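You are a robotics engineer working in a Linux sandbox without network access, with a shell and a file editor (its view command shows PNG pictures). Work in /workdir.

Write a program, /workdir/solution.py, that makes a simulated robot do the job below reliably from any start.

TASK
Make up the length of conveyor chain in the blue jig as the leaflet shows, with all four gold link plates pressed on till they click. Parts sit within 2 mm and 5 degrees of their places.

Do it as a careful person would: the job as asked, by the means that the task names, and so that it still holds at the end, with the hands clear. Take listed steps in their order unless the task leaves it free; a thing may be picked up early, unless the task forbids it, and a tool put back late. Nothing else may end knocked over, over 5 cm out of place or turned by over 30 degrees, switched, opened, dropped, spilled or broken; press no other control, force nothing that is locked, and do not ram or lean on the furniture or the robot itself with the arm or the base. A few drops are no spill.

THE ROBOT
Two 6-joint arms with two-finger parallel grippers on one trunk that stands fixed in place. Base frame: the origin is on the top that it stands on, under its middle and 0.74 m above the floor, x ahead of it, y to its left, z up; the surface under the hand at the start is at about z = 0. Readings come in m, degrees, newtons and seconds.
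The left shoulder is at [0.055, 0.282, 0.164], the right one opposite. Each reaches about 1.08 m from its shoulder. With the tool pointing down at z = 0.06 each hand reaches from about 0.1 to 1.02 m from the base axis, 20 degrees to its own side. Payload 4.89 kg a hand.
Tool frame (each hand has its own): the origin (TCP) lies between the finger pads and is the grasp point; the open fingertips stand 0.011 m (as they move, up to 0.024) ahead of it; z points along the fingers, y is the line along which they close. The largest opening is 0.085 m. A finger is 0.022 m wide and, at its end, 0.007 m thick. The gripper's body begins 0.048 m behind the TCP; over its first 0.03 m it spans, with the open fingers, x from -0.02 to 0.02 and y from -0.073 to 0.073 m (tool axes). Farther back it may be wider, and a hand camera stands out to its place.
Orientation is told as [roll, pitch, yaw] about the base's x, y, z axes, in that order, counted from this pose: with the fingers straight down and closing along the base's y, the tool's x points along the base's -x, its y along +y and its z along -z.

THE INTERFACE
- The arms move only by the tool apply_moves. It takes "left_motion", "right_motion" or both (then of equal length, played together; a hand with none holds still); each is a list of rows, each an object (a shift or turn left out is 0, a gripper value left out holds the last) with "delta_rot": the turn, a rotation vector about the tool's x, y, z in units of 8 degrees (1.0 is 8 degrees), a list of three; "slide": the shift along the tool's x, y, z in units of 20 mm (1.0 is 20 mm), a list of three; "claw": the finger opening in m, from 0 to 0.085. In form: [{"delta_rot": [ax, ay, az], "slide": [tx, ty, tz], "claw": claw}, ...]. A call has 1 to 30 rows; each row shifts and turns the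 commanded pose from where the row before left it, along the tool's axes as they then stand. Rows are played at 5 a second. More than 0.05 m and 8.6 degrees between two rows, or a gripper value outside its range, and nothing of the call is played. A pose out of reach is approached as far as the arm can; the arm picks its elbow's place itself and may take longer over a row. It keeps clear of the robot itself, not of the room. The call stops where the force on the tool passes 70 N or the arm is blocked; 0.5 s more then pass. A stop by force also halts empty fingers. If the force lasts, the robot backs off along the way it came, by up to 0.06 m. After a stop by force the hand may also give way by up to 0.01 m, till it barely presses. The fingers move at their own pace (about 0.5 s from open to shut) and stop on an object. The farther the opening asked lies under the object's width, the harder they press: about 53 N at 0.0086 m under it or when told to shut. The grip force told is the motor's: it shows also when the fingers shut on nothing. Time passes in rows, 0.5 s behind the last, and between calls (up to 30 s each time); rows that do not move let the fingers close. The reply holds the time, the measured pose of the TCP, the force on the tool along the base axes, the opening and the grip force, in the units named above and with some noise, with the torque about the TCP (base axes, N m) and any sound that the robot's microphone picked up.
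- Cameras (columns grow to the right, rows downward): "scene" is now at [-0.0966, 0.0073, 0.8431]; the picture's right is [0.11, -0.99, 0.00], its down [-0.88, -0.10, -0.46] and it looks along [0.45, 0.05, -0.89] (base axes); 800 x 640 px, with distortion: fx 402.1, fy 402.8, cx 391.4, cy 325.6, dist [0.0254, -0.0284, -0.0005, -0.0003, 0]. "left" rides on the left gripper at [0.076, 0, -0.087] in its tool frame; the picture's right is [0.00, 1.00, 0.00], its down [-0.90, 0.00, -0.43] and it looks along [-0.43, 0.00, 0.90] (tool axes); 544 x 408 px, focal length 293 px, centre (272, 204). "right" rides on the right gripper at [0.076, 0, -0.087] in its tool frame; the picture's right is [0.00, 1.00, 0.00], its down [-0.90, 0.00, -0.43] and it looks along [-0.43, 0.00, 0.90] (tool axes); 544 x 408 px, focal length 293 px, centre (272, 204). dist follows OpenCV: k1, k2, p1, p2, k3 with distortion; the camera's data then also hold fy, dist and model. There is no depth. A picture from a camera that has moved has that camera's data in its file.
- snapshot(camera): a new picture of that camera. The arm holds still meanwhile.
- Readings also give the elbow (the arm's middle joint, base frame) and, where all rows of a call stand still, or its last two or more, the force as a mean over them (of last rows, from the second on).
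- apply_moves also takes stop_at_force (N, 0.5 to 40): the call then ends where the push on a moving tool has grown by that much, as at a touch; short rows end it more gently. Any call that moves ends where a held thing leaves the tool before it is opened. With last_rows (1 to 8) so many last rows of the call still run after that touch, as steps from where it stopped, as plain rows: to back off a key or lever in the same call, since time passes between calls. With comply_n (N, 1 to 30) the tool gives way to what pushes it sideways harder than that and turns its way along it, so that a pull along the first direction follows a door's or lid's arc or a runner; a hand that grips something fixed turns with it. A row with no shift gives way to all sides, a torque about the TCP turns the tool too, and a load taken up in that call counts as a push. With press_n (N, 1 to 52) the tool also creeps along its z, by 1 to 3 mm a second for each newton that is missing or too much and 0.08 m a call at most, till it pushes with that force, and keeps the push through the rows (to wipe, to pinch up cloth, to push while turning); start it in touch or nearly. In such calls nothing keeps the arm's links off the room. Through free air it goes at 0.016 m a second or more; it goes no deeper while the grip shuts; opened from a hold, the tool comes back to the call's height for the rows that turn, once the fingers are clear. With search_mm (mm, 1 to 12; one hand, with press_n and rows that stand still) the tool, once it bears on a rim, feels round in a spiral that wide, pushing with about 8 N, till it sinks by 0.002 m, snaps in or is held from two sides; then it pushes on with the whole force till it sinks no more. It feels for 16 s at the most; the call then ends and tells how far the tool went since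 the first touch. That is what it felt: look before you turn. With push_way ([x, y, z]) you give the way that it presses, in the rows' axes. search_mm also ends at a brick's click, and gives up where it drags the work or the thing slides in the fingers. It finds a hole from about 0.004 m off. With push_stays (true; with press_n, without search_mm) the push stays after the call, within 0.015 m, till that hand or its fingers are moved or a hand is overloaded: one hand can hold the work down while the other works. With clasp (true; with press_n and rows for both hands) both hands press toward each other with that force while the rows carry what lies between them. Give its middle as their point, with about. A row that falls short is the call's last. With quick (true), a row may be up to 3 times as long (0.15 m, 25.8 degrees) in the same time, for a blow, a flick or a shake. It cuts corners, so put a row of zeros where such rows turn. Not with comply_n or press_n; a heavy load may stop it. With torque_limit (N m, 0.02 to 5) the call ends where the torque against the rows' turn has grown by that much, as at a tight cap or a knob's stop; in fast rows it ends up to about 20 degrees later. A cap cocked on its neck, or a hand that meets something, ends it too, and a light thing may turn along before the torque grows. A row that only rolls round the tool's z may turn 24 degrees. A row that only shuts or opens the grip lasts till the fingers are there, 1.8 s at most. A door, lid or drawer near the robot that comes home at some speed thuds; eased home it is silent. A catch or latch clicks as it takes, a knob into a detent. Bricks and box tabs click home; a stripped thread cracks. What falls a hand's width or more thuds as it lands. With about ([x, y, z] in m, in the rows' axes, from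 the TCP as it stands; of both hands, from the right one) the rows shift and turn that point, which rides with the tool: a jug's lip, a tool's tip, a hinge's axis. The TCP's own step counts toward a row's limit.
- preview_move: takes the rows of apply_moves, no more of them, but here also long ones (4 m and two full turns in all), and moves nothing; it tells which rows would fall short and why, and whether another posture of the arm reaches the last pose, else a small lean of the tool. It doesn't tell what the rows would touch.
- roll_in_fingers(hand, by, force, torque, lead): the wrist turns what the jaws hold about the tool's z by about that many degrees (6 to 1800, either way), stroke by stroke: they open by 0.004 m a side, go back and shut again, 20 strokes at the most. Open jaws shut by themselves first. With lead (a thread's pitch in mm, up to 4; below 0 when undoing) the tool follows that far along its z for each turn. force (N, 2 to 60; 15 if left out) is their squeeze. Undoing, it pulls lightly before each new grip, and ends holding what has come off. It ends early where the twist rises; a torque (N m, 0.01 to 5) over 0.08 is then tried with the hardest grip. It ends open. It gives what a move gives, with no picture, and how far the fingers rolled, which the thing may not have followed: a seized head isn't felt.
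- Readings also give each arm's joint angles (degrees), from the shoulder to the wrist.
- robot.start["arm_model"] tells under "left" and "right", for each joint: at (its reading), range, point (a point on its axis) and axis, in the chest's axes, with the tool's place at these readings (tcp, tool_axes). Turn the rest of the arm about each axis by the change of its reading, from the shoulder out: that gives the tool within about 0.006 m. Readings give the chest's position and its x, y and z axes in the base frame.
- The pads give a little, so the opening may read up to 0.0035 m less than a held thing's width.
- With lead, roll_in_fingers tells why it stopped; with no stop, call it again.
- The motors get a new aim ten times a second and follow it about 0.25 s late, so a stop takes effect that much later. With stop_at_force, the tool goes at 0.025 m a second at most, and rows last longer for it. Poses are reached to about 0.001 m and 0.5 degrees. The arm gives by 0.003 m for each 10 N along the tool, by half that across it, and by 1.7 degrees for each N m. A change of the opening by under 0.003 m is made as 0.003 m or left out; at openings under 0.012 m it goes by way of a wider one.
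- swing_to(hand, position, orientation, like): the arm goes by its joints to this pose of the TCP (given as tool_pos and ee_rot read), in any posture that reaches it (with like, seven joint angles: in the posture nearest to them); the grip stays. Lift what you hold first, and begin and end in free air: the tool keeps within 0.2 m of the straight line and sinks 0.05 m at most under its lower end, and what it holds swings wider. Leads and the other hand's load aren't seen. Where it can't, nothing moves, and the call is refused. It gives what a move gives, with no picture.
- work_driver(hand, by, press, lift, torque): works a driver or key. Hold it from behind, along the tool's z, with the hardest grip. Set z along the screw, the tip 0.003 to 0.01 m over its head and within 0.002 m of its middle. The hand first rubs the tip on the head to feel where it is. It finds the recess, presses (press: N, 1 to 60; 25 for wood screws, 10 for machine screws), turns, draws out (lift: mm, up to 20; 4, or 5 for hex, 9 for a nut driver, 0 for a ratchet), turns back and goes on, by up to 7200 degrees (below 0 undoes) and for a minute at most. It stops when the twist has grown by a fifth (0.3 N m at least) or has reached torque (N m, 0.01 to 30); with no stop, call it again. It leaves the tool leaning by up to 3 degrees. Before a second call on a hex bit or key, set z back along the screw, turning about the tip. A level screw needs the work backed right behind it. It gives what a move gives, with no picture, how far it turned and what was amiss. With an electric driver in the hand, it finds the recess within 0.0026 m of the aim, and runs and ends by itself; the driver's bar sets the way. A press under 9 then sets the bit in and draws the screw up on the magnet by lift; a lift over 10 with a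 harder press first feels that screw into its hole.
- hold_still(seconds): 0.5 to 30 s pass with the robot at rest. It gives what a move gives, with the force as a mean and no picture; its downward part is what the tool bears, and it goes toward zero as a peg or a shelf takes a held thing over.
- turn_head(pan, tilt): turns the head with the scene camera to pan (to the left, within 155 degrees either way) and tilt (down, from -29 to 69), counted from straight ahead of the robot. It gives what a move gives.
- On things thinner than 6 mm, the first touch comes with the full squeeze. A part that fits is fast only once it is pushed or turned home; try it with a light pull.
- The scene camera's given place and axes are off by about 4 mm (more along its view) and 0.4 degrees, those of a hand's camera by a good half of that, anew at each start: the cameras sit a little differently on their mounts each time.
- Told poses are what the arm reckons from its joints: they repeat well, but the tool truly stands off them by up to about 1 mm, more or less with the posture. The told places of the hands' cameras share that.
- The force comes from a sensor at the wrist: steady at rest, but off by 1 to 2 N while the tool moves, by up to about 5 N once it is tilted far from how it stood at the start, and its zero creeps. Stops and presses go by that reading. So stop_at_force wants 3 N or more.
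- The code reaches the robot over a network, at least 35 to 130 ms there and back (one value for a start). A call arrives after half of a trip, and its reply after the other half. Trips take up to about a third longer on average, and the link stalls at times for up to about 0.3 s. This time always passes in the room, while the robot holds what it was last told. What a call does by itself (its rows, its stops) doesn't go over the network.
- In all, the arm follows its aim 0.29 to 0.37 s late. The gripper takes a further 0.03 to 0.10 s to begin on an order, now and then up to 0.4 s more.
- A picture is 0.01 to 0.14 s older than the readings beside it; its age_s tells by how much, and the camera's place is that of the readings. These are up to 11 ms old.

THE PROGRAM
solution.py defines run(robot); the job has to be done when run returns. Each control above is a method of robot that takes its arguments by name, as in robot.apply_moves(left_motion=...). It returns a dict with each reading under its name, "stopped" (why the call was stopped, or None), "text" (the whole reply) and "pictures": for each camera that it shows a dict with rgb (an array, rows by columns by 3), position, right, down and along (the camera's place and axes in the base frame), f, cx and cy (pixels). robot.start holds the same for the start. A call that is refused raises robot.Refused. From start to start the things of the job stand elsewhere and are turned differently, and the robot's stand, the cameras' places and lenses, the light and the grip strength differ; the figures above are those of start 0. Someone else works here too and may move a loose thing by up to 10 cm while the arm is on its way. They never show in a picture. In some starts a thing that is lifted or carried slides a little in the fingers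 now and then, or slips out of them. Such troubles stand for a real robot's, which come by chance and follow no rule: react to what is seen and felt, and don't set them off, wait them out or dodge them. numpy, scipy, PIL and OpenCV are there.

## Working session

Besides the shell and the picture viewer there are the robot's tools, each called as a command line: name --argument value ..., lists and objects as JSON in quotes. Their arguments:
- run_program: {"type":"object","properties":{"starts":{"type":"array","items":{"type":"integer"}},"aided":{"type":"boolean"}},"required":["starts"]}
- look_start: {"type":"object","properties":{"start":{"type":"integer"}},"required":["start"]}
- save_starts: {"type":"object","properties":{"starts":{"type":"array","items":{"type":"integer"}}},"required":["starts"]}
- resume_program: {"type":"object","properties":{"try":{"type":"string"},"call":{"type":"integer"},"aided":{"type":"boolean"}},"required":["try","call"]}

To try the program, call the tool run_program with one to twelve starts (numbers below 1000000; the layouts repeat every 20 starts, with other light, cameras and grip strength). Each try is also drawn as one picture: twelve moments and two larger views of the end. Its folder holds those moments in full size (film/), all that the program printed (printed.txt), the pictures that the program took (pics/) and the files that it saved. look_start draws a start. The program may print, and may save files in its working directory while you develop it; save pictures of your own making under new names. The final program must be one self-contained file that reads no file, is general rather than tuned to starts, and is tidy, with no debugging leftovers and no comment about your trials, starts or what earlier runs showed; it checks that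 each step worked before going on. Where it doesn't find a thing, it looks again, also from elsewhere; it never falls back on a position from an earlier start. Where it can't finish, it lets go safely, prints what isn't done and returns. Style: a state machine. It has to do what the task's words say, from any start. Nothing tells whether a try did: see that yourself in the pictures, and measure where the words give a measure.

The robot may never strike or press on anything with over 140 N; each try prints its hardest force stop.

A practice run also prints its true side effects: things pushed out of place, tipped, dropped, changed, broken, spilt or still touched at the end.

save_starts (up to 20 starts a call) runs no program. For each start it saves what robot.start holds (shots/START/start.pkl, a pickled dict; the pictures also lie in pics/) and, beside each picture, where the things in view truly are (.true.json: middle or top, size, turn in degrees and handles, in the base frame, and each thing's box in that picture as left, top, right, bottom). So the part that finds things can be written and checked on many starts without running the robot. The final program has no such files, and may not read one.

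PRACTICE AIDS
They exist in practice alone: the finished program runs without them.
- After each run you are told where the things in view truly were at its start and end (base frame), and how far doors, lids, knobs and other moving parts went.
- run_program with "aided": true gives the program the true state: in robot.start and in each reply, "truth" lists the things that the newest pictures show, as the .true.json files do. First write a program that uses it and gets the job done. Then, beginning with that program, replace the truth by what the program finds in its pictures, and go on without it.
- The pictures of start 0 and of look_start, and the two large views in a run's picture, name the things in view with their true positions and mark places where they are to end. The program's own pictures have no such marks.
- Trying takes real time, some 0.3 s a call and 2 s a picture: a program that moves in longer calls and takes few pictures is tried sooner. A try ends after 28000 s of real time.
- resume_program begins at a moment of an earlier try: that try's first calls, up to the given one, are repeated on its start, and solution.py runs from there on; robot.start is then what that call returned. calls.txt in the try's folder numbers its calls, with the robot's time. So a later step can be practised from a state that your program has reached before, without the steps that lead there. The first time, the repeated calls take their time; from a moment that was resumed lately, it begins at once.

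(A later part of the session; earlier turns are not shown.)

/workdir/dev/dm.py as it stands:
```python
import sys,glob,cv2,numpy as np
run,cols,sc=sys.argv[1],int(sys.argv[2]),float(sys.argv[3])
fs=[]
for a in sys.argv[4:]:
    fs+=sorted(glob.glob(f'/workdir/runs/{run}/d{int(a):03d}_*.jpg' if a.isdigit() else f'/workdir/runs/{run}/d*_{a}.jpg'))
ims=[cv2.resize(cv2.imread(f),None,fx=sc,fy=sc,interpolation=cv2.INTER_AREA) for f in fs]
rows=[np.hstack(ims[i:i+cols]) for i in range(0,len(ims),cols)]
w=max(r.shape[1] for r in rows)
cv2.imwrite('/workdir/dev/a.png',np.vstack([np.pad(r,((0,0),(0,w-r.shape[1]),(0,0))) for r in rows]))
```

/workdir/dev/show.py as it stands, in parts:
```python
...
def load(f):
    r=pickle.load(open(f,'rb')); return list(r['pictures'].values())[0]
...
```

```bash
cd /workdir; cut -c1-190 runs/011_start3/log.txt | tail -62
```

```text
  #21 held score 0.87 n 115 at [312.02 -27.68  66.85] yaw 89.8 tilt 0.1 [-0.19 -0.06 -0.03  0.29  0.02  0.11]
  mouth [-0.36 -0.23  0.16 -0.15 -0.06] down [-0.15 -0.22  0.06] [-2.1  0.7  6.5]
  #22 placed score 0.84 n 136 at [310.6  -28.02  12.64] yaw 89.8 tilt 0.3 [ 0.15 -0.41 -0.08  0.22  0.15 -0.05]
[246.1] locate pin link 2
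  #23 locate score 0.93 n 120 at [ 418.87 -369.55    0.75] yaw 175.8 tilt 0.0 
  grip 0.2 left 0.041299999999999996 0 None
  #24 approach score 0.77 n 136 at [ 419.19 -369.2     0.83] yaw 175.7 tilt 0.0 [-0.29 -0.37  0.08 -0.01  0.   -0.09]
  gripped 0.0417 53.7 [ 0.1   0.3  -0.18 -0.01  0.03  0.07]
  ! 265.1 [] stopped in row 5 (left hand): the held thing left the tool; the commanded pose is now the measured one [ 419.1 -368.9  104.9] 0.0
pin link 2: stopped in row 5 (left hand): the held thing left the tool; the commanded pose is now the measured one
LOST at [ 419.1 -368.9  104.9] 265.1
[265.1] survey pin link 2
[('lin', 455, 128, 0), ('lin', 482, -45, 0), ('lin', 473, 13, 0), ('lin', 465, 71, 0), ('rol', 268, 329, 0), ('rol', 457, 223, 0), ('rol', 223, 3, 0), ('rol', 313, 200, 0), ('rol', 360, 275,
[205.4] locate pin link 2
  #25 locate score 0.85 n 120 at [ 420.55 -368.54   -0.51] yaw -3.7 tilt 0.0 
  grip 0.1 right 0.041299999999999996 0 None
  #26 approach score 0.77 n 136 at [ 420.74 -368.65   -0.41] yaw -3.5 tilt 0.0 [ 0.2  -0.11  0.1   0.01  0.02  0.14]
  gripped 0.0417 53.5 [-0.44 -0.24 -0.42  0.17 -0.23 -0.03]
  #27 held score 0.81 n 113 at [ 310.93 -154.6    64.41] yaw 90.1 tilt 0.3 [ 0.56 -0.5   0.04  0.3  -0.16  0.14]
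  mouth [ 0.24  0.03 -0.18 -0.05  0.23] down [ 0.15 -0.51  0.43] [ 0.  -0.2  2.6]
  #28 placed score 0.83 n 136 at [ 310.98 -154.45   11.87] yaw 89.8 tilt 0.2 [ 0.28 -0.47  0.26 -0.06  0.13 -0.09]
[320.3] locate roller link 1
  #29 locate score 0.82 n 197 at [217.48   3.38  -0.57] yaw 18.0 tilt 0.0 
  grip 0.0 right 0.023 0 None
  #30 approach score 0.81 n 191 at [217.96   3.73  -0.67] yaw 18.0 tilt 0.0 [ 0.57  0.18 -0.1  -0.03  0.03  0.02]
  gripped 0.0236 53.4 [ 0.08 -0.02 -0.1   0.16 -0.21  0.14]
  #31 held score 0.75 n 168 at [311.36  66.26  63.25] yaw 90.6 tilt 0.5 [-0.52  0.27  0.03  0.04  0.31  0.66]
  mouth [ 0.08 -0.06  0.05 -0.19  0.15] down [ 0.48  1.02 33.6 ] [-4.3  1.7 -2.6]
  search [-1.07  1.37  1.6  -0.23  0.52 -1.35] [  4.1 -12.7   8.6]
roller link 1: the right arm fell short
[372.3] survey roller link 1
[('lin', 480, -45, 0), ('lin', 455, 128, 0), ('lin', 474, 12, 0), ('lin', 463, 70, 0), ('rol', 268, 330, 0), ('rol', 457, 224, 0), ('rol', 312, 200, 0), ('rol', 360, 275, 0)]
[387.4] locate roller link 1
  #32 locate score 0.79 n 208 at [308.94 198.59  -0.55] yaw 2.5 tilt 0.0 
  grip 0.1 right 0.023 0 None
  #33 approach score 0.79 n 193 at [308.86 198.67  -0.67] yaw 2.5 tilt 0.0 [-0.08  0.08 -0.13 -0.02  0.02 -0.01]
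  gripped 0.0224 54.1 [-0.23  0.11  0.1  -0.02 -0.11 -0.07]
  #34 held score 0.77 n 149 at [311.57  68.61  62.79] yaw 89.6 tilt 0.3 [ 1.05  0.56  0.49 -0.12  0.3  -0.13]
  mouth [ 0.39 -0.23  0.   -0.29 -0.24] down [ 0.41 -0.39 36.27] [-0.3  1.3 -0.4]
  ! 427.5 [] stopped in row 2 (right hand): it sank and bears again, or is held from two sides; the commanded pose is now the measured one [310.3  66.6  69.3] 0.0219
  search [ 0.13  1.22 28.66 -0.1   0.11  0.26] [-1.   0.2 -0.9]
roller link 1: it did not go in
  #35 held score 0.78 n 149 at [311.97  67.34  63.15] yaw 90.3 tilt 0.2 [-0.06 -0.02  0.03 -0.01 -0.01  0.04]
  mouth [-0.05  0.12 -0.11  0.1   0.3 ] down [ 0.14  1.03 33.7 ] [-3.3  1.3 -3.9]
  ! 453.6 [] stopped in row 2 (right hand): it sank and bears again, or is held from two sides; the commanded pose is now the measured one [309.4  67.5  69.2] 0.0219
  search [ 0.76  1.98 28.58 -0.29  0.6  -2.4 ] [ 0.  -1.3 -1.9]
roller link 1: it did not go in
  #36 held score 0.77 n 150 at [312.3   67.07  63.17] yaw 90.1 tilt 0.4 [-0.01  0.03  0.18 -0.01 -0.32  0.07]
  mouth [-0.33 -0.02  0.18  0.18  0.17] down [-0.02  1.06 28.37] [-1.   0.5 -0.5]
  ! 477.1 [] stopped in row 2 (right hand): it sank and bears again, or is held from two sides; the commanded pose is now the measured one [309.7  67.6  69. ] 0.0219
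  search [ 0.8   1.87 28.57 -0.02  0.38 -0.33] [-0.1 -0.2 -2. ]
roller link 1: it did not go in
  #37 held score 0.77 n 149 at [311.99  66.89  62.7 ] yaw 90.0 tilt 0.3 [-0.11 -0.01  0.09 -0.04  0.09 -0.04]
  mouth [-0.4   0.48 -0.06  0.16  0.13] down [-0.05  0.99 33.07] [-2.7  1.1 -2.8]
  ! 496.0 [] stopped in row 2 (right hand): it sank and bears again, or is held from two sides; the commanded pose is now the measured one [309.7  66.5  68.8] 0.0219
  search [-0.22  1.75 28.46 -0.25  0.07 -1.97] [-0.4  1.6 -0.7]
roller link 1: it did not go in
  ! 497.2 [] stopped in row 3 (right hand): the force on the tool passed its limit at 70 N (the readings are from after the stop); the commanded pose is now the me [306.6  64.5  75.1] 0.0219
roller link 1: stopped in row 3 (right hand): the force on the tool passed its limit at 70 N (the readings are from after the stop); the commanded pose is now the measured one
  ! 506.5 ['thud'] stopped in row 9 (right hand): the held thing left the tool; the commanded pose is now the measured one [ 269.5 -644.5  232.7] 0.0
roller link 1: stopped in row 9 (right hand): the held thing left the tool; the commanded pose is now the measured one
Not done: roller link 1, roller link 2, roller link 3, roller link 4, roller link 5, link plate 1, link plate 2, link plate 3, link plate 4
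```

```bash
cd /workdir; cut -c1-220 runs/011_start4/log.txt | grep -n "" | sed -n '12,200p' | cut -c1-230 | grep -v "mouth\|gripped"
```

```text
12:  #9 jig score 0.88 n 299 at [258.51 144.3    1.24] yaw -89.9 tilt 0.4 
13:  #10 jig score 0.87 n 334 at [257.34 140.07   0.96] yaw -89.8 tilt 0.4 
14:calib right [-1.53 -1.29 -1.46  0.37  0.02  0.13] [260.07 141.48   0.67] [-0.09  0.07 -0.06] 0.9691706720608112
15:[79.0] locate carrier link 1
16:  #11 locate score 0.94 n 215 at [ 263.59 -128.54    0.9 ] yaw 113.5 tilt 0.1 
17:  grip 0.2 right 0.041299999999999996 0 None
18:  #12 approach score 0.89 n 210 at [ 262.93 -129.04    1.13] yaw 113.5 tilt 0.0 [-0.19  0.81  0.23  0.06  0.02 -0.02]
20:  #13 held score 0.90 n 186 at [259.41 238.44  63.14] yaw -89.5 tilt 0.4 [ 0.77  0.24 -0.42  0.2   0.1   0.5 ]
22:  ! 118.3 [] stopped in row 2 (right hand): it sank and bears again, or is held from two sides; the commanded pose is now the measured one [260.  234.7  55.7] 0.0416
23:  search [ 2.78  0.01  0.31 -0.22  0.04 -0.05] [0.  0.5 0.6]
24:  #14 placed score 0.92 n 210 at [259.96 236.36  13.11] yaw -89.8 tilt 0.4 [0.36 0.12 0.33 0.32 0.22 0.07]
25:[122.5] locate carrier link 2
26:  #15 locate score 0.89 n 215 at [ 363.82 -239.28    0.89] yaw 106.3 tilt 0.0 
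27:  grip 0.1 right 0.041299999999999996 0 None
28:  #16 approach score 0.90 n 210 at [ 363.58 -239.46    1.04] yaw 106.3 tilt 0.1 [-0.1   0.28  0.15  0.06  0.03 -0.04]
30:  ! 140.8 [] stopped in row 5 (right hand): the held thing left the tool; the commanded pose is now the measured one [ 363.4 -239.   106. ] 0.0
31:carrier link 2: stopped in row 5 (right hand): the held thing left the tool; the commanded pose is now the measured one
32:LOST at [ 363.4 -239.   106. ] 140.8
33:[140.8] survey carrier link 2
34:[('lin', 450, 259, 0), ('lin', 444, 201, 0), ('lin', 439, 142, 0), ('lin', 434, 84, 0), ('rol', 273, 570, 0), ('rol', 342, 398, 0), ('rol', 345, 473, 0), ('rol', 190, 411, 0), ('rol', 105, 193, 0), ('car', 351, -250, 0),
35:[148.2] locate carrier link 2
36:  #17 locate score 0.92 n 209 at [ 359.73 -240.24    0.86] yaw 107.8 tilt 0.0 
37:  grip 0.0 right 0.041299999999999996 0 None
38:  #18 approach score 0.90 n 210 at [ 359.92 -240.06    0.97] yaw 107.8 tilt 0.1 [ 0.12 -0.23  0.11  0.05  0.03  0.01]
40:  #19 held score 0.91 n 186 at [259.86 110.78  64.32] yaw -89.0 tilt 0.3 [ 0.92  0.05 -0.32  0.21 -0.14  0.64]
42:  ! 187.1 [] stopped in row 2 (right hand): it sank and bears again, or is held from two sides; the commanded pose is now the measured one [260.  108.7  55.6] 0.0416
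43:  search [ 1.86 -0.14  0.46  0.3  -0.11 -0.11] [-0.2 -1.   1.2]
44:  #20 placed score 0.93 n 210 at [259.87 110.28  13.15] yaw -90.0 tilt 0.3 [-0.56 -0.31  0.52  0.34 -0.01 -0.12]
45:[191.5] locate pin link 1
46:  #21 locate score 0.89 n 143 at [  81.23 -135.69    0.79] yaw 152.8 tilt 0.0 
47:  grip 0.1 right 0.041299999999999996 0 None
48:  #22 approach score 0.86 n 137 at [  81.08 -135.69    1.05] yaw 152.9 tilt 0.0 [ 0.13  0.06  0.26  0.05 -0.    0.08]
50:  #23 held score 0.81 n 114 at [259.08 174.17  64.28] yaw 90.3 tilt 0.1 [ 0.75  0.85 -0.32  0.19  0.04  0.06]
52:  #24 placed score 0.83 n 138 at [259.7  173.53  13.27] yaw 89.9 tilt 0.3 [ 0.31  0.31  0.56  0.22  0.13 -0.23]
53:[224.2] locate pin link 2
54:  #25 locate score 0.85 n 137 at [ 92.63 -41.27   0.85] yaw 74.5 tilt 0.0 
55:  grip 3.8 right 0.041299999999999996 20 None
56:  #26 approach score 0.85 n 127 at [ 92.93 -40.96   1.  ] yaw 74.8 tilt 0.1 [ 0.39 -0.2   0.15  0.02  0.02  0.29]
58:  #27 held score 0.78 n 104 at [261.02  47.    65.94] yaw 90.1 tilt 0.2 [ 0.75 -0.26  1.    0.15  0.14 -0.22]
60:  ! 258.2 [] stopped in row 2 (right hand): it sank and bears again, or is held from two sides; the commanded pose is now the measured one [264.8  45.6  54.2] 0.0416
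61:  search [-0.43 -0.54  1.18  0.06  0.97  0.1 ] [ 1.  -0.3  0.6]
62:  #28 placed score 0.83 n 125 at [260.9   46.32  12.98] yaw 90.3 tilt 0.2 [ 0.11 -0.56  0.43  0.09  0.06  0.12]
63:[262.4] locate roller link 1
64:  #29 locate score 0.85 n 210 at [333.37 395.65   0.91] yaw 155.2 tilt 0.0 
65:  grip 0.1 right 0.023 0 None
66:  #30 approach score 0.84 n 193 at [333.65 395.76   0.93] yaw 155.2 tilt 0.0 [-0.21 -0.22  0.02 -0.   -0.01 -0.02]
68:  #31 held score 0.79 n 155 at [258.34 270.03  64.82] yaw -90.1 tilt 0.3 [ 0.18 -0.87  0.18  0.16 -0.04  0.06]
70:  ! 296.5 [] stopped in row 2 (right hand): it sank and bears again, or is held from two sides; the commanded pose is now the measured one [260.  267.4  43.1] 0.022
71:  search [ 1.19 -0.64  0.59  0.25 -0.01 -0.39] [ 0.5 -0.1  0.7]
72:  #32 placed score 0.71 n 184 at [259.94 268.71  16.82] yaw -90.2 tilt 0.2 [-0.25  0.17 -0.   -0.03  0.03 -0.36]
73:[300.9] locate roller link 2
74:  #33 locate score 0.84 n 211 at [ 96.28 192.52   0.78] yaw 26.4 tilt 0.0 
75:  grip 0.2 right 0.023 0 None
76:  #34 approach score 0.86 n 194 at [ 96.54 192.49   0.73] yaw 26.4 tilt 0.0 [ 0.22 -0.14 -0.04 -0.01 -0.   -0.06]
78:  #35 held score 0.77 n 154 at [261.02 204.25  62.92] yaw 89.6 tilt 0.2 [-0.2   0.85 -2.24 -0.1   0.22  0.03]
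80:  #36 placed score 0.69 n 172 at [260.62 205.73  17.1 ] yaw 89.9 tilt 0.2 [ 0.77 -0.69  0.36 -0.22  0.16 -0.2 ]
81:[336.2] locate roller link 3
82:roller link 3: no hand has room to look there
83:[336.2] survey roller link 3
84:[('lin', 451, 259, 0), ('lin', 445, 201, 0), ('lin', 439, 143, 0), ('lin', 434, 84, 0), ('rol', 273, 570, 0), ('rol', 346, 473, 0), ('rol', 189, 410, 0)]
85:[352.5] locate roller link 3
86:roller link 3: no hand has room to look there
87:[352.5] survey roller link 3
88:[('lin', 450, 259, 0), ('lin', 445, 201, 0), ('lin', 440, 143, 0), ('lin', 434, 84, 0), ('rol', 273, 570, 0), ('rol', 345, 473, 0), ('rol', 190, 411, 0)]
89:[352.5] locate roller link 3
90:roller link 3: no hand has room to look there
91:[352.5] survey roller link 3
92:[('lin', 450, 259, 0), ('lin', 445, 201, 0), ('lin', 439, 142, 0), ('lin', 434, 84, 0), ('rol', 273, 570, 0), ('rol', 345, 472, 0), ('rol', 190, 411, 0)]
93:[352.5] locate roller link 3
94:roller link 3: no hand has room to look there
95:[352.5] survey roller link 3
96:[('lin', 450, 259, 0), ('lin', 445, 201, 0), ('lin', 439, 143, 0), ('lin', 434, 84, 0), ('rol', 273, 570, 0), ('rol', 345, 472, 0), ('rol', 189, 410, 0)]
97:[352.5] locate roller link 3
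98:roller link 3: no hand has room to look there
99:Not done: roller link 3, roller link 4, roller link 5, link plate 1, link plate 2, link plate 3, link plate 4
```

```bash
cd /workdir; for s in 1 3 4; do echo start $s; grep "calib\|mouth\|search\|placed\|held" runs/011_start$s/log.txt | sed 's/score.*tilt [0-9.]*//' | cut -c1-130 | head -32; done; grep -c preview runs/011_start4/calls.txt; tail -12 runs/011_start4/calls.txt
```

```text
start 1
calib left [ 0.3  -0.26  0.28 -0.18  0.04 -0.07] [310.61  39.86   0.91] [ 0.1  -0.07 -0.19] 0.398327895763859
calib right [-1.98 -2.55 -2.14 -0.09  0.02  0.14] [311.01  39.25  -0.04] [ 0.13 -0.04 -0.21] 0.40979588310974413
  #13 held  [ 0.23 -0.36  0.2  -0.02 -0.27 -0.22]
  mouth [ 0.1   0.12  0.17 -0.09 -0.04] down [0.41 0.2  0.12] [-1.1  0.8  4.5]
  #14 placed  [ 0.3   0.21  0.3  -0.2   0.06 -0.12]
  #17 held  [ 0.09 -0.6  -0.61 -0.07  0.01  0.79]
  mouth [ 0.09  0.41 -0.18 -0.02  0.06] down [-0.02  0.36  0.15] [-1.1  1.2  6.8]
  #18 placed  [ 0.12  0.45 -0.03 -0.15  0.1  -0.02]
  #21 held  [-0.13 -0.05 -0.03  0.08 -0.   -0.1 ]
  mouth [-0.69 -0.29  0.18  0.22 -0.03] down [-0.6  -0.47  0.11] [-0.6  0.3  3.1]
  #22 placed  [-0.72 -0.54  0.15  0.14 -0.1  -0.08]
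  #25 held  [-0.09 -0.26 -0.6  -0.14 -0.01  0.02]
  mouth [ 0.58 -0.43 -0.13 -0.08 -0.2 ] down [ 0.52 -0.24 -0.42] [-0.3  2.   5.4]
  #26 placed  [ 0.22 -0.21 -0.15  0.13 -0.01 -0.17]
  #29 held  [-0.72  0.12 -0.29  0.07  0.33 -0.02]
  mouth [-0.06  0.63  0.27 -0.15 -0.24] down [-0.2  0.6 -0. ] [-2.   1.4  7.7]
  #30 placed  [ 0.01 -0.41 -0.2  -0.12 -0.01 -0.15]
  #33 held  [-0.79  0.1  -0.18 -0.08  0.19 -0.05]
  mouth [ 0.34 -0.56 -0.07  0.21  0.13] down [0.38 0.01 0.12] [-1.8  1.2  8.6]
  #34 placed  [ 0.72 -0.69 -0.21  0.54  0.01  0.21]
  #37 held  [ 0.77 -0.18  0.59 -0.1  -0.06 -0.05]
  mouth [-0.   -0.55 -0.11  0.01  0.23] down [ 0.25 -0.42  0.81] [-1.3  1.9  8.4]
  #38 placed  [-0.3   0.77 -0.39  0.15 -0.01  0.29]
  #41 held  [ 1.17 -0.65  0.99  0.08 -0.31 -0.06]
  mouth [ 0.11  0.19  0.11  0.25 -0.26] down [1.12 0.42 2.21] [ 0.7 -0.1  1.4]
  #42 placed  [-0.75 -0.33 -0.43  0.02 -0.1  -0.26]
  #45 held  [ 3.45 -0.4  -0.27 -0.31 -0.1   1.28]
  mouth [-0.65 -0.24  0.12 -0.15  0.08] down [ 1.55  0.32 33.22] [ 0.3  2.2 -2.1]
  search [ 1.7  -0.42  1.05 -0.25  0.87 -1.62] [-9.6 -1.5  7.7]
start 3
calib left [-0.05  0.65 -0.85 -0.04 -0.14  0.19] [310.13 -59.94   0.76] [ 0.07 -0.07 -0.23] 0.41253995946418925
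calib right [1.   0.43 0.59 0.14 0.04 0.09] [310.64 -59.5   -0.54] [-0.08 -0.09 -0.19] 0.33434335163325185
  #13 held  [-0.06 -0.41  0.73  0.17 -0.09 -0.34]
  mouth [ 0.21 -0.04  0.11  0.08  0.19] down [ 0.07 -0.15  0.29] [-0.1 -1.1  2.4]
  #14 placed  [-0.29  0.1   0.3  -0.1   0.01  0.18]
  #17 held  [ 0.57 -1.63 -0.22 -2.54  0.02  3.61]
  mouth [-0.4  -0.15 -0.25  0.25 -0.29] down [-0.51 -0.62  5.45] [-1.   0.9 -1.2]
  ! 190.7 [] stopped in row 2 (right hand): it sank and bears again, or is held from two sides; the commanded pose is now the meas
  search [ 0.85 -1.56 -0.35  0.53 -0.1  -0.3 ] [0.6 0.7 0.1]
  #18 placed  [-0.33 -0.14  0.15 -0.12 -0.01 -0.  ]
  #21 held  [-0.19 -0.06 -0.03  0.29  0.02  0.11]
  mouth [-0.36 -0.23  0.16 -0.15 -0.06] down [-0.15 -0.22  0.06] [-2.1  0.7  6.5]
  #22 placed  [ 0.15 -0.41 -0.08  0.22  0.15 -0.05]
  ! 265.1 [] stopped in row 5 (left hand): the held thing left the tool; the commanded pose is now the measured one [ 419.1 -368.9
pin link 2: stopped in row 5 (left hand): the held thing left the tool; the commanded pose is now the measured one
  #27 held  [ 0.56 -0.5   0.04  0.3  -0.16  0.14]
  mouth [ 0.24  0.03 -0.18 -0.05  0.23] down [ 0.15 -0.51  0.43] [ 0.  -0.2  2.6]
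  #28 placed  [ 0.28 -0.47  0.26 -0.06  0.13 -0.09]
  #31 held  [-0.52  0.27  0.03  0.04  0.31  0.66]
  mouth [ 0.08 -0.06  0.05 -0.19  0.15] down [ 0.48  1.02 33.6 ] [-4.3  1.7 -2.6]
  search [-1.07  1.37  1.6  -0.23  0.52 -1.35] [  4.1 -12.7   8.6]
  #34 held  [ 1.05  0.56  0.49 -0.12  0.3  -0.13]
  mouth [ 0.39 -0.23  0.   -0.29 -0.24] down [ 0.41 -0.39 36.27] [-0.3  1.3 -0.4]
  ! 427.5 [] stopped in row 2 (right hand): it sank and bears again, or is held from two sides; the commanded pose is now the meas
  search [ 0.13  1.22 28.66 -0.1   0.11  0.26] [-1.   0.2 -0.9]
  #35 held  [-0.06 -0.02  0.03 -0.01 -0.01  0.04]
  mouth [-0.05  0.12 -0.11  0.1   0.3 ] down [ 0.14  1.03 33.7 ] [-3.3  1.3 -3.9]
  ! 453.6 [] stopped in row 2 (right hand): it sank and bears again, or is held from two sides; the commanded pose is now the meas
  search [ 0.76  1.98 28.58 -0.29  0.6  -2.4 ] [ 0.  -1.3 -1.9]
  #36 held  [-0.01  0.03  0.18 -0.01 -0.32  0.07]
  mouth [-0.33 -0.02  0.18  0.18  0.17] down [-0.02  1.06 28.37] [-1.   0.5 -0.5]
  ! 477.1 [] stopped in row 2 (right hand): it sank and bears again, or is held from two sides; the commanded pose is now the meas
start 4
calib left [-0.82 -0.95 -1.51  0.   -0.04 -0.06] [259.35 140.68   0.72] [-0.04  0.   -0.17] 0.40841888796148523
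calib right [-1.53 -1.29 -1.46  0.37  0.02  0.13] [260.07 141.48   0.67] [-0.09  0.07 -0.06] 0.9691706720608112
  #13 held  [ 0.77  0.24 -0.42  0.2   0.1   0.5 ]
  mouth [-0.3  -0.05 -0.01  0.13 -0.15] down [-0.38 -0.07  7.6 ] [0.7 0.1 0.5]
  ! 118.3 [] stopped in row 2 (right hand): it sank and bears again, or is held from two sides; the commanded pose is now the meas
  search [ 2.78  0.01  0.31 -0.22  0.04 -0.05] [0.  0.5 0.6]
  #14 placed  [0.36 0.12 0.33 0.32 0.22 0.07]
  ! 140.8 [] stopped in row 5 (right hand): the held thing left the tool; the commanded pose is now the measured one [ 363.4 -239.
carrier link 2: stopped in row 5 (right hand): the held thing left the tool; the commanded pose is now the measured one
  #19 held  [ 0.92  0.05 -0.32  0.21 -0.14  0.64]
  mouth [ 0.25  0.15  0.3  -0.11  0.29] down [0.15 0.03 7.46] [0.6 0.  1.1]
  ! 187.1 [] stopped in row 2 (right hand): it sank and bears again, or is held from two sides; the commanded pose is now the meas
  search [ 1.86 -0.14  0.46  0.3  -0.11 -0.11] [-0.2 -1.   1.2]
  #20 placed  [-0.56 -0.31  0.52  0.34 -0.01 -0.12]
  #23 held  [ 0.75  0.85 -0.32  0.19  0.04  0.06]
  mouth [-0.58 -0.07 -0.1   0.01  0.12] down [ 0.01 -0.21  0.38] [-0.3 -3.4  4.9]
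  #24 placed  [ 0.31  0.31  0.56  0.22  0.13 -0.23]
  #27 held  [ 0.75 -0.26  1.    0.15  0.14 -0.22]
  mouth [-0.11  0.17  0.06  0.12 -0.  ] down [ 0.18 -0.17  4.5 ] [1.4 0.5 0.6]
  ! 258.2 [] stopped in row 2 (right hand): it sank and bears again, or is held from two sides; the commanded pose is now the meas
  search [-0.43 -0.54  1.18  0.06  0.97  0.1 ] [ 1.  -0.3  0.6]
  #28 placed  [ 0.11 -0.56  0.43  0.09  0.06  0.12]
  #31 held  [ 0.18 -0.87  0.18  0.16 -0.04  0.06]
  mouth [-0.5  -0.2   0.25  0.09 -0.29] down [-0.52 -0.09 36.29] [0.1 0.2 0.9]
  ! 296.5 [] stopped in row 2 (right hand): it sank and bears again, or is held from two sides; the commanded pose is now the meas
  search [ 1.19 -0.64  0.59  0.25 -0.01 -0.39] [ 0.5 -0.1  0.7]
  #32 placed  [-0.25  0.17 -0.   -0.03  0.03 -0.36]
  #35 held  [-0.2   0.85 -2.24 -0.1   0.22  0.03]
  mouth [-0.06  0.4  -0.09 -0.21 -0.12] down [-0.21  0.39  0.35] [-0.3 -0.7  0.4]
  #36 placed  [ 0.77 -0.69  0.36 -0.22  0.16 -0.2 ]
30
206 331.7 s apply_moves
207 333.1 s apply_moves
208 334.6 s apply_moves
209 336.2 s apply_moves
210 336.2 s snapshot
211 343.3 s apply_moves
212 350.0 s apply_moves
213 352.5 s apply_moves
214 352.5 s snapshot
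215 353.1 s snapshot
216 353.6 s snapshot
217 354.0 s snapshot
```

```bash
cd /workdir; sed -n 1,14p runs/011_start4/log.txt | cut -c1-150; python dev/dm.py runs/011_start4 3 0.8 6 7 8 9 10; ls runs/011_start4/pics | head -30; cat runs/011_start4/pics/$(ls runs/011_start4/pics | grep right.json | sed -n 3p)
```

```text
[1.4] survey carrier link 1
[('lin', 450, 259, 0), ('lin', 445, 201, 0), ('lin', 439, 142, 0), ('lin', 434, 84, 0), ('rol', 273, 570, 0), ('rol', 341, 398, 0), ('rol', 345, 473, 
  #1 jig score 0.89 n 302 at [258.29 142.55  -0.38] yaw -90.0 tilt 0.4 
  #2 jig score 0.85 n 307 at [261.11 141.66   0.76] yaw -90.0 tilt 0.2 
  #3 jig score 0.85 n 357 at [260.8  141.55  -0.02] yaw -90.0 tilt 0.2 
  #4 jig score 0.87 n 300 at [260.21 139.02  -0.75] yaw -90.0 tilt 0.2 
  #5 jig score 0.86 n 341 at [258.07 139.59  -0.16] yaw -90.0 tilt 0.2 
calib left [-0.82 -0.95 -1.51  0.   -0.04 -0.06] [259.35 140.68   0.72] [-0.04  0.   -0.17] 0.40841888796148523
  #6 jig score 0.89 n 298 at [261.7  138.5    0.65] yaw -89.8 tilt 0.4 
  #7 jig score 0.73 n 313 at [263.16 142.68   0.92] yaw -89.3 tilt 0.5 
  #8 jig score 0.88 n 343 at [262.71 142.6    0.89] yaw -89.8 tilt 0.1 
  #9 jig score 0.88 n 299 at [258.51 144.3    1.24] yaw -89.9 tilt 0.4 
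  #10 jig score 0.87 n 334 at [257.34 140.07   0.96] yaw -89.8 tilt 0.4 
calib right [-1.53 -1.29 -1.46  0.37  0.02  0.13] [260.07 141.48   0.67] [-0.09  0.07 -0.06] 0.9691706720608112
000_left.json
000_left.png
000_right.json
000_right.png
000_scene.json
000_scene.png
009_scene.json
009_scene.png
014_left.json
014_left.png
018_left.json
018_left.png
021_left.json
021_left.png
025_left.json
025_left.png
028_left.json
028_left.png
036_right.json
036_right.png
040_right.json
040_right.png
043_right.json
043_right.png
047_right.json
047_right.png
050_right.json
050_right.png
054_right.json
054_right.png
{"position": [0.1565, 0.139, 0.1213], "right": [-0.0033, 1.0, 0.0038], "down": [0.5659, -0.0013, 0.8245], "along": [0.8245, 0.0049, -0.5659], "f": 293.0, "cx": 272.0, "cy": 204.0, "age_s": 0.04}Traceback (most recent call last):
  File "/workdir/dev/dm.py", line 8, in <module>
    w=max(r.shape[1] for r in rows)
ValueError: max() iterable argument is empty
```

View /workdir/dev/a.png

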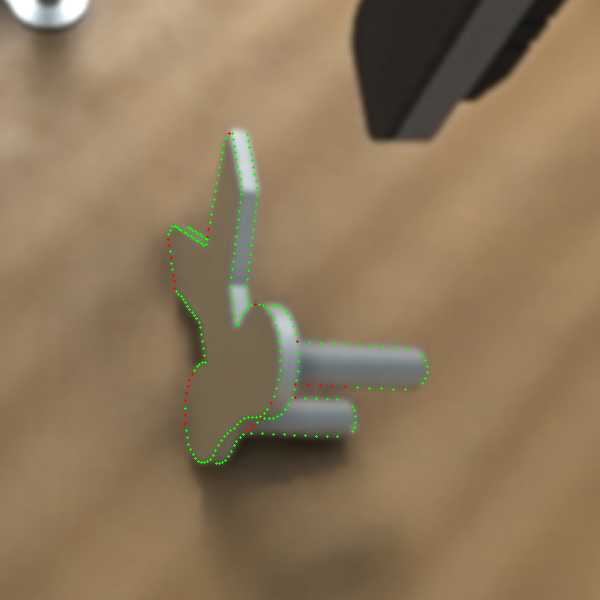

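```bash
cd /workdir; cat dev/dm.py; ls runs/011_start4 | head -8; python dev/dm.py 011_start4 2 1.3 6 7 8 9
```

```text
import sys,glob,cv2,numpy as np
run,cols,sc=sys.argv[1],int(sys.argv[2]),float(sys.argv[3])
fs=[]
for a in sys.argv[4:]:
    fs+=sorted(glob.glob(f'/workdir/runs/{run}/d{int(a):03d}_*.jpg' if a.isdigit() else f'/workdir/runs/{run}/d*_{a}.jpg'))
ims=[cv2.resize(cv2.imread(f),None,fx=sc,fy=sc,interpolation=cv2.INTER_AREA) for f in fs]
rows=[np.hstack(ims[i:i+cols]) for i in range(0,len(ims),cols)]
w=max(r.shape[1] for r in rows)
cv2.imwrite('/workdir/dev/a.png',np.vstack([np.pad(r,((0,0),(0,w-r.shape[1]),(0,0))) for r in rows]))
calls.txt
d001_jig.jpg
d002_jig.jpg
d003_jig.jpg
d004_jig.jpg
d005_jig.jpg
d006_jig.jpg
d007_jig.jpg
```

View /workdir/dev/a.png

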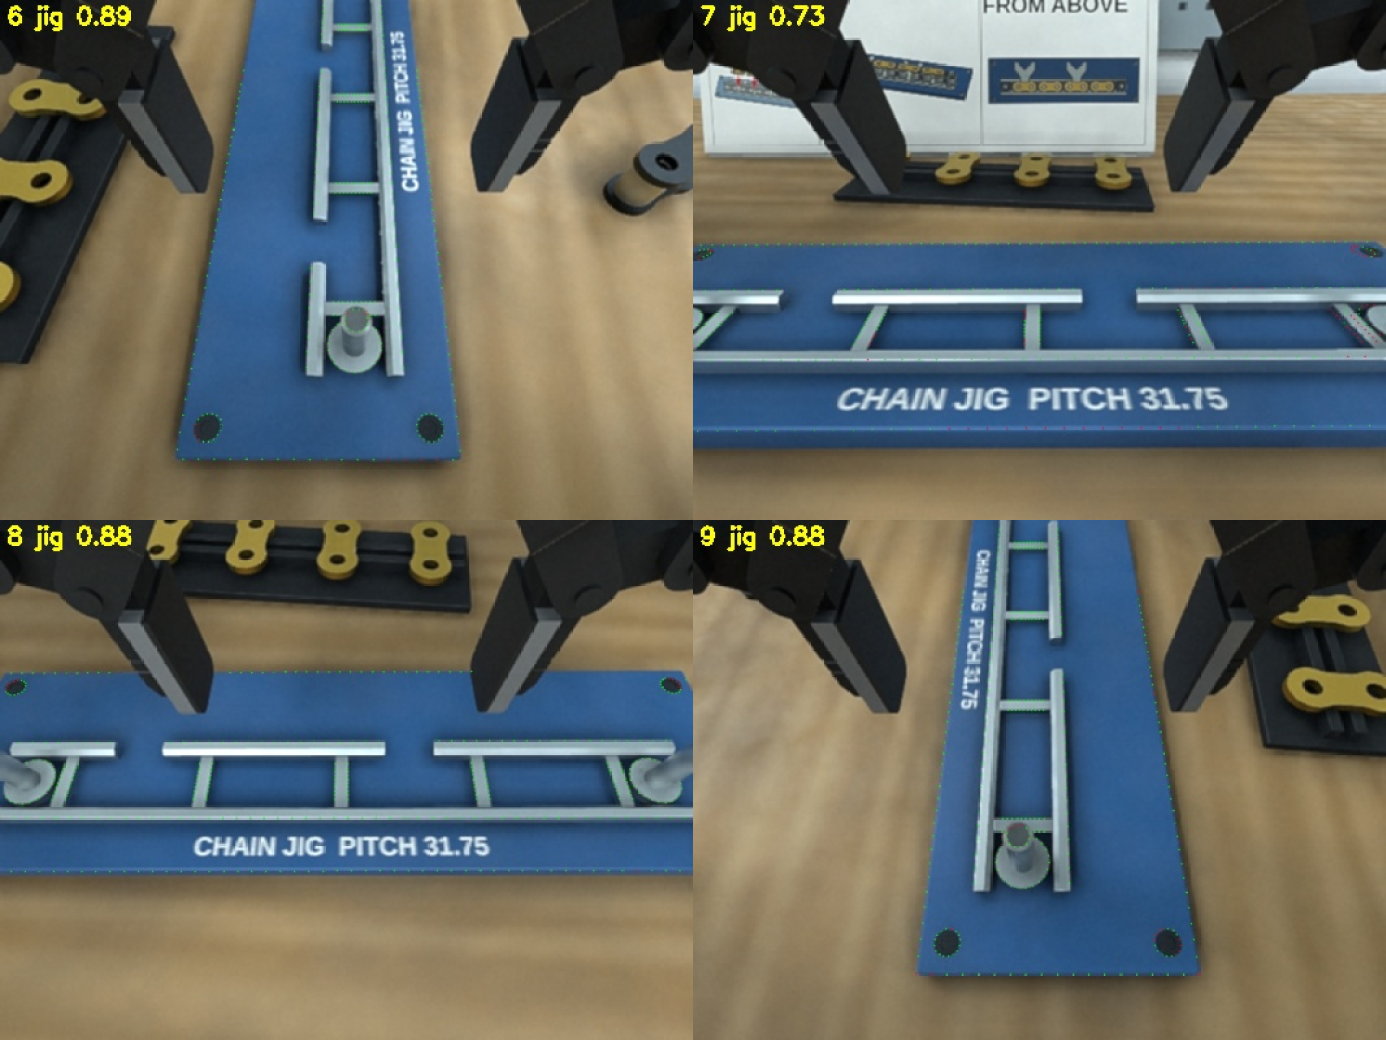

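```bash
cd /workdir; cat dev/t6.py; python - <<'E'
import pickle,json,numpy as np,glob
for s in range(20):
    d=pickle.load(open(f'/workdir/shots/{s}/start.pkl','rb'))
    am=d['arm_model']
    th={}
    for f in glob.glob(f'/workdir/shots/{s}/pics/*.true.json'):
        for t in json.load(open(f))['things']: th[(t['name'],*t['centre'])]=t
    sh=[np.add(d['chest position'],am[h]['point'][0]) for h in('left','right')]
    parts=[k for k in th if 'link' in k[0]]
    near=sorted((round(min(np.hypot(k[1]-q[0],k[2]-q[1]) for q in sh),3),k[0][:3],k[1],k[2]) for k in parts)[:2]
    print(s,np.round(sh[0],3),np.round(sh[1][:2],3),len(parts),near)
print(am['left']['range'])
E
```

```text
from core import *
import time
class Fake:
    def __init__(s,n): s.start=pickle.load(open(f'/workdir/shots/{n}/start.pkl','rb'))
def truth(n):
    T={}
    for f in glob.glob(f'/workdir/shots/{n}/pics/*.true.json'):
        for t in json.load(open(f))['things']: T[(t['name'],*t['centre'])]=t
    return list(T.values())
def leaf(t):
    R=frame((*t['centre'][:2],0),(0,0,t['yaw'])); w=R[:2,0]; fr=-R[:2,1]; p=R[:2,3]+fr*0.0965
    lean=unit(np.array([*fr,.5]))
    return np.array([[*lean,lean[:2]@p],[0,0,1,.27],[*w,0,w@p+.215],[*-w,0,-w@p+.215]])
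def part_pose(t): 
    P=frame((*t['centre'][:2],t['foot_top_z'][0]),(0,0,t['yaw']))
    return P@frame((0,-0.023,0)) if t['name']=='carrier link' else P
if __name__=='__main__':
  for n in range(20):
    c=Cell(Fake(n)); T=truth(n)
    c.solids=[leaf(t) for t in T if t['name']=='leaflet']+[np.array([[-1,0,0,-0.78]])]
    for t in T:
        if t['name'] not in GRIPS: continue
        P=part_pose(t); best={}
        for g in GRIPS[t['name']]:
            for a in c.arms:
                for flip in (0,180):
                    G=g.tool(P,flip); gap,pan=c.room_for(a,[G,at_height(G,HOVER),shifted(G,dz=CARRY)])
                    if gap>best.get(abs(g.lean),(-2,))[0]: best[abs(g.lean)]=(round(float(gap),3),a.hand,flip,pan)
            if best[0][0]>=0.025: break
        if best[0][0]<0.025: print(n,t['name'],t['centre'],t['yaw'],best)
0 [0.06  0.42  0.164] [ 0.06 -0.42] 13 [(np.float64(0.213), 'car', 0.259, -0.345), (np.float64(0.227), 'pin', 0.118, -0.201)]
1 [0.06  0.42  0.164] [ 0.06 -0.42] 13 [(np.float64(0.178), 'rol', 0.057, 0.242), (np.float64(0.193), 'car', 0.224, -0.318)]
2 [0.06  0.42  0.164] [ 0.06 -0.42] 13 [(np.float64(0.263), 'car', 0.322, -0.401), (np.float64(0.281), 'rol', 0.314, 0.3)]
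3 [0.06  0.42  0.164] [ 0.06 -0.42] 13 [(np.float64(0.176), 'pin', 0.172, -0.284), (np.float64(0.225), 'rol', 0.265, 0.327)]
4 [0.06  0.42  0.164] [ 0.06 -0.42] 11 [(np.float64(0.232), 'rol', 0.096, 0.191), (np.float64(0.253), 'rol', 0.265, 0.568)]
5 [0.06  0.42  0.164] [ 0.06 -0.42] 12 [(np.float64(0.182), 'pin', 0.202, -0.307), (np.float64(0.189), 'rol', 0.148, 0.253)]
6 [0.06  0.42  0.164] [ 0.06 -0.42] 12 [(np.float64(0.287), 'rol', 0.317, 0.293), (np.float64(0.315), 'pin', 0.375, -0.429)]
7 [0.06  0.42  0.164] [ 0.06 -0.42] 13 [(np.float64(0.216), 'rol', 0.186, 0.245), (np.float64(0.264), 'rol', 0.137, 0.167)]
8 [0.06  0.42  0.164] [ 0.06 -0.42] 13 [(np.float64(0.198), 'rol', 0.25, 0.364), (np.float64(0.226), 'rol', 0.079, 0.195)]
9 [0.06  0.42  0.164] [ 0.06 -0.42] 13 [(np.float64(0.171), 'car', 0.214, -0.346), (np.float64(0.173), 'rol', 0.146, 0.27)]
10 [0.06  0.42  0.164] [ 0.06 -0.42] 13 [(np.float64(0.14), 'pin', 0.2, -0.421), (np.float64(0.198), 'car', 0.147, -0.242)]
11 [0.06  0.42  0.164] [ 0.06 -0.42] 12 [(np.float64(0.218), 'car', 0.145, -0.219), (np.float64(0.276), 'rol', 0.324, 0.339)]
12 [0.06  0.42  0.164] [ 0.06 -0.42] 13 [(np.float64(0.216), 'pin', 0.088, -0.206), (np.float64(0.244), 'pin', 0.194, -0.216)]
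13 [0.06  0.42  0.164] [ 0.06 -0.42] 13 [(np.float64(0.171), 'rol', 0.23, 0.408), (np.float64(0.18), 'rol', 0.19, 0.295)]
14 [0.06  0.42  0.164] [ 0.06 -0.42] 13 [(np.float64(0.127), 'car', 0.167, -0.352), (np.float64(0.161), 'rol', 0.155, 0.29)]
15 [0.06  0.42  0.164] [ 0.06 -0.42] 13 [(np.float64(0.189), 'rol', 0.116, 0.24), (np.float64(0.213), 'pin', 0.193, -0.253)]
16 [0.06  0.42  0.164] [ 0.06 -0.42] 13 [(np.float64(0.173), 'pin', 0.112, -0.255), (np.float64(0.189), 'car', 0.244, -0.378)]
17 [0.06  0.42  0.164] [ 0.06 -0.42] 13 [(np.float64(0.232), 'car', 0.249, -0.286), (np.float64(0.239), 'rol', 0.224, 0.246)]
18 [0.06  0.42  0.164] [ 0.06 -0.42] 13 [(np.float64(0.153), 'car', 0.193, -0.345), (np.float64(0.173), 'rol', 0.13, 0.262)]
19 [0.06  0.42  0.164] [ 0.06 -0.42] 13 [(np.float64(0.25), 'car', 0.287, -0.315), (np.float64(0.325), 'rol', 0.376, 0.346)]
[[-170.0, 170.0], [-95.0, 112.0], [0.0, 0.0], [2.0, 164.0], [-66.0, 273.0], [-170.0, 170.0], [-175.0, 175.0]]
```

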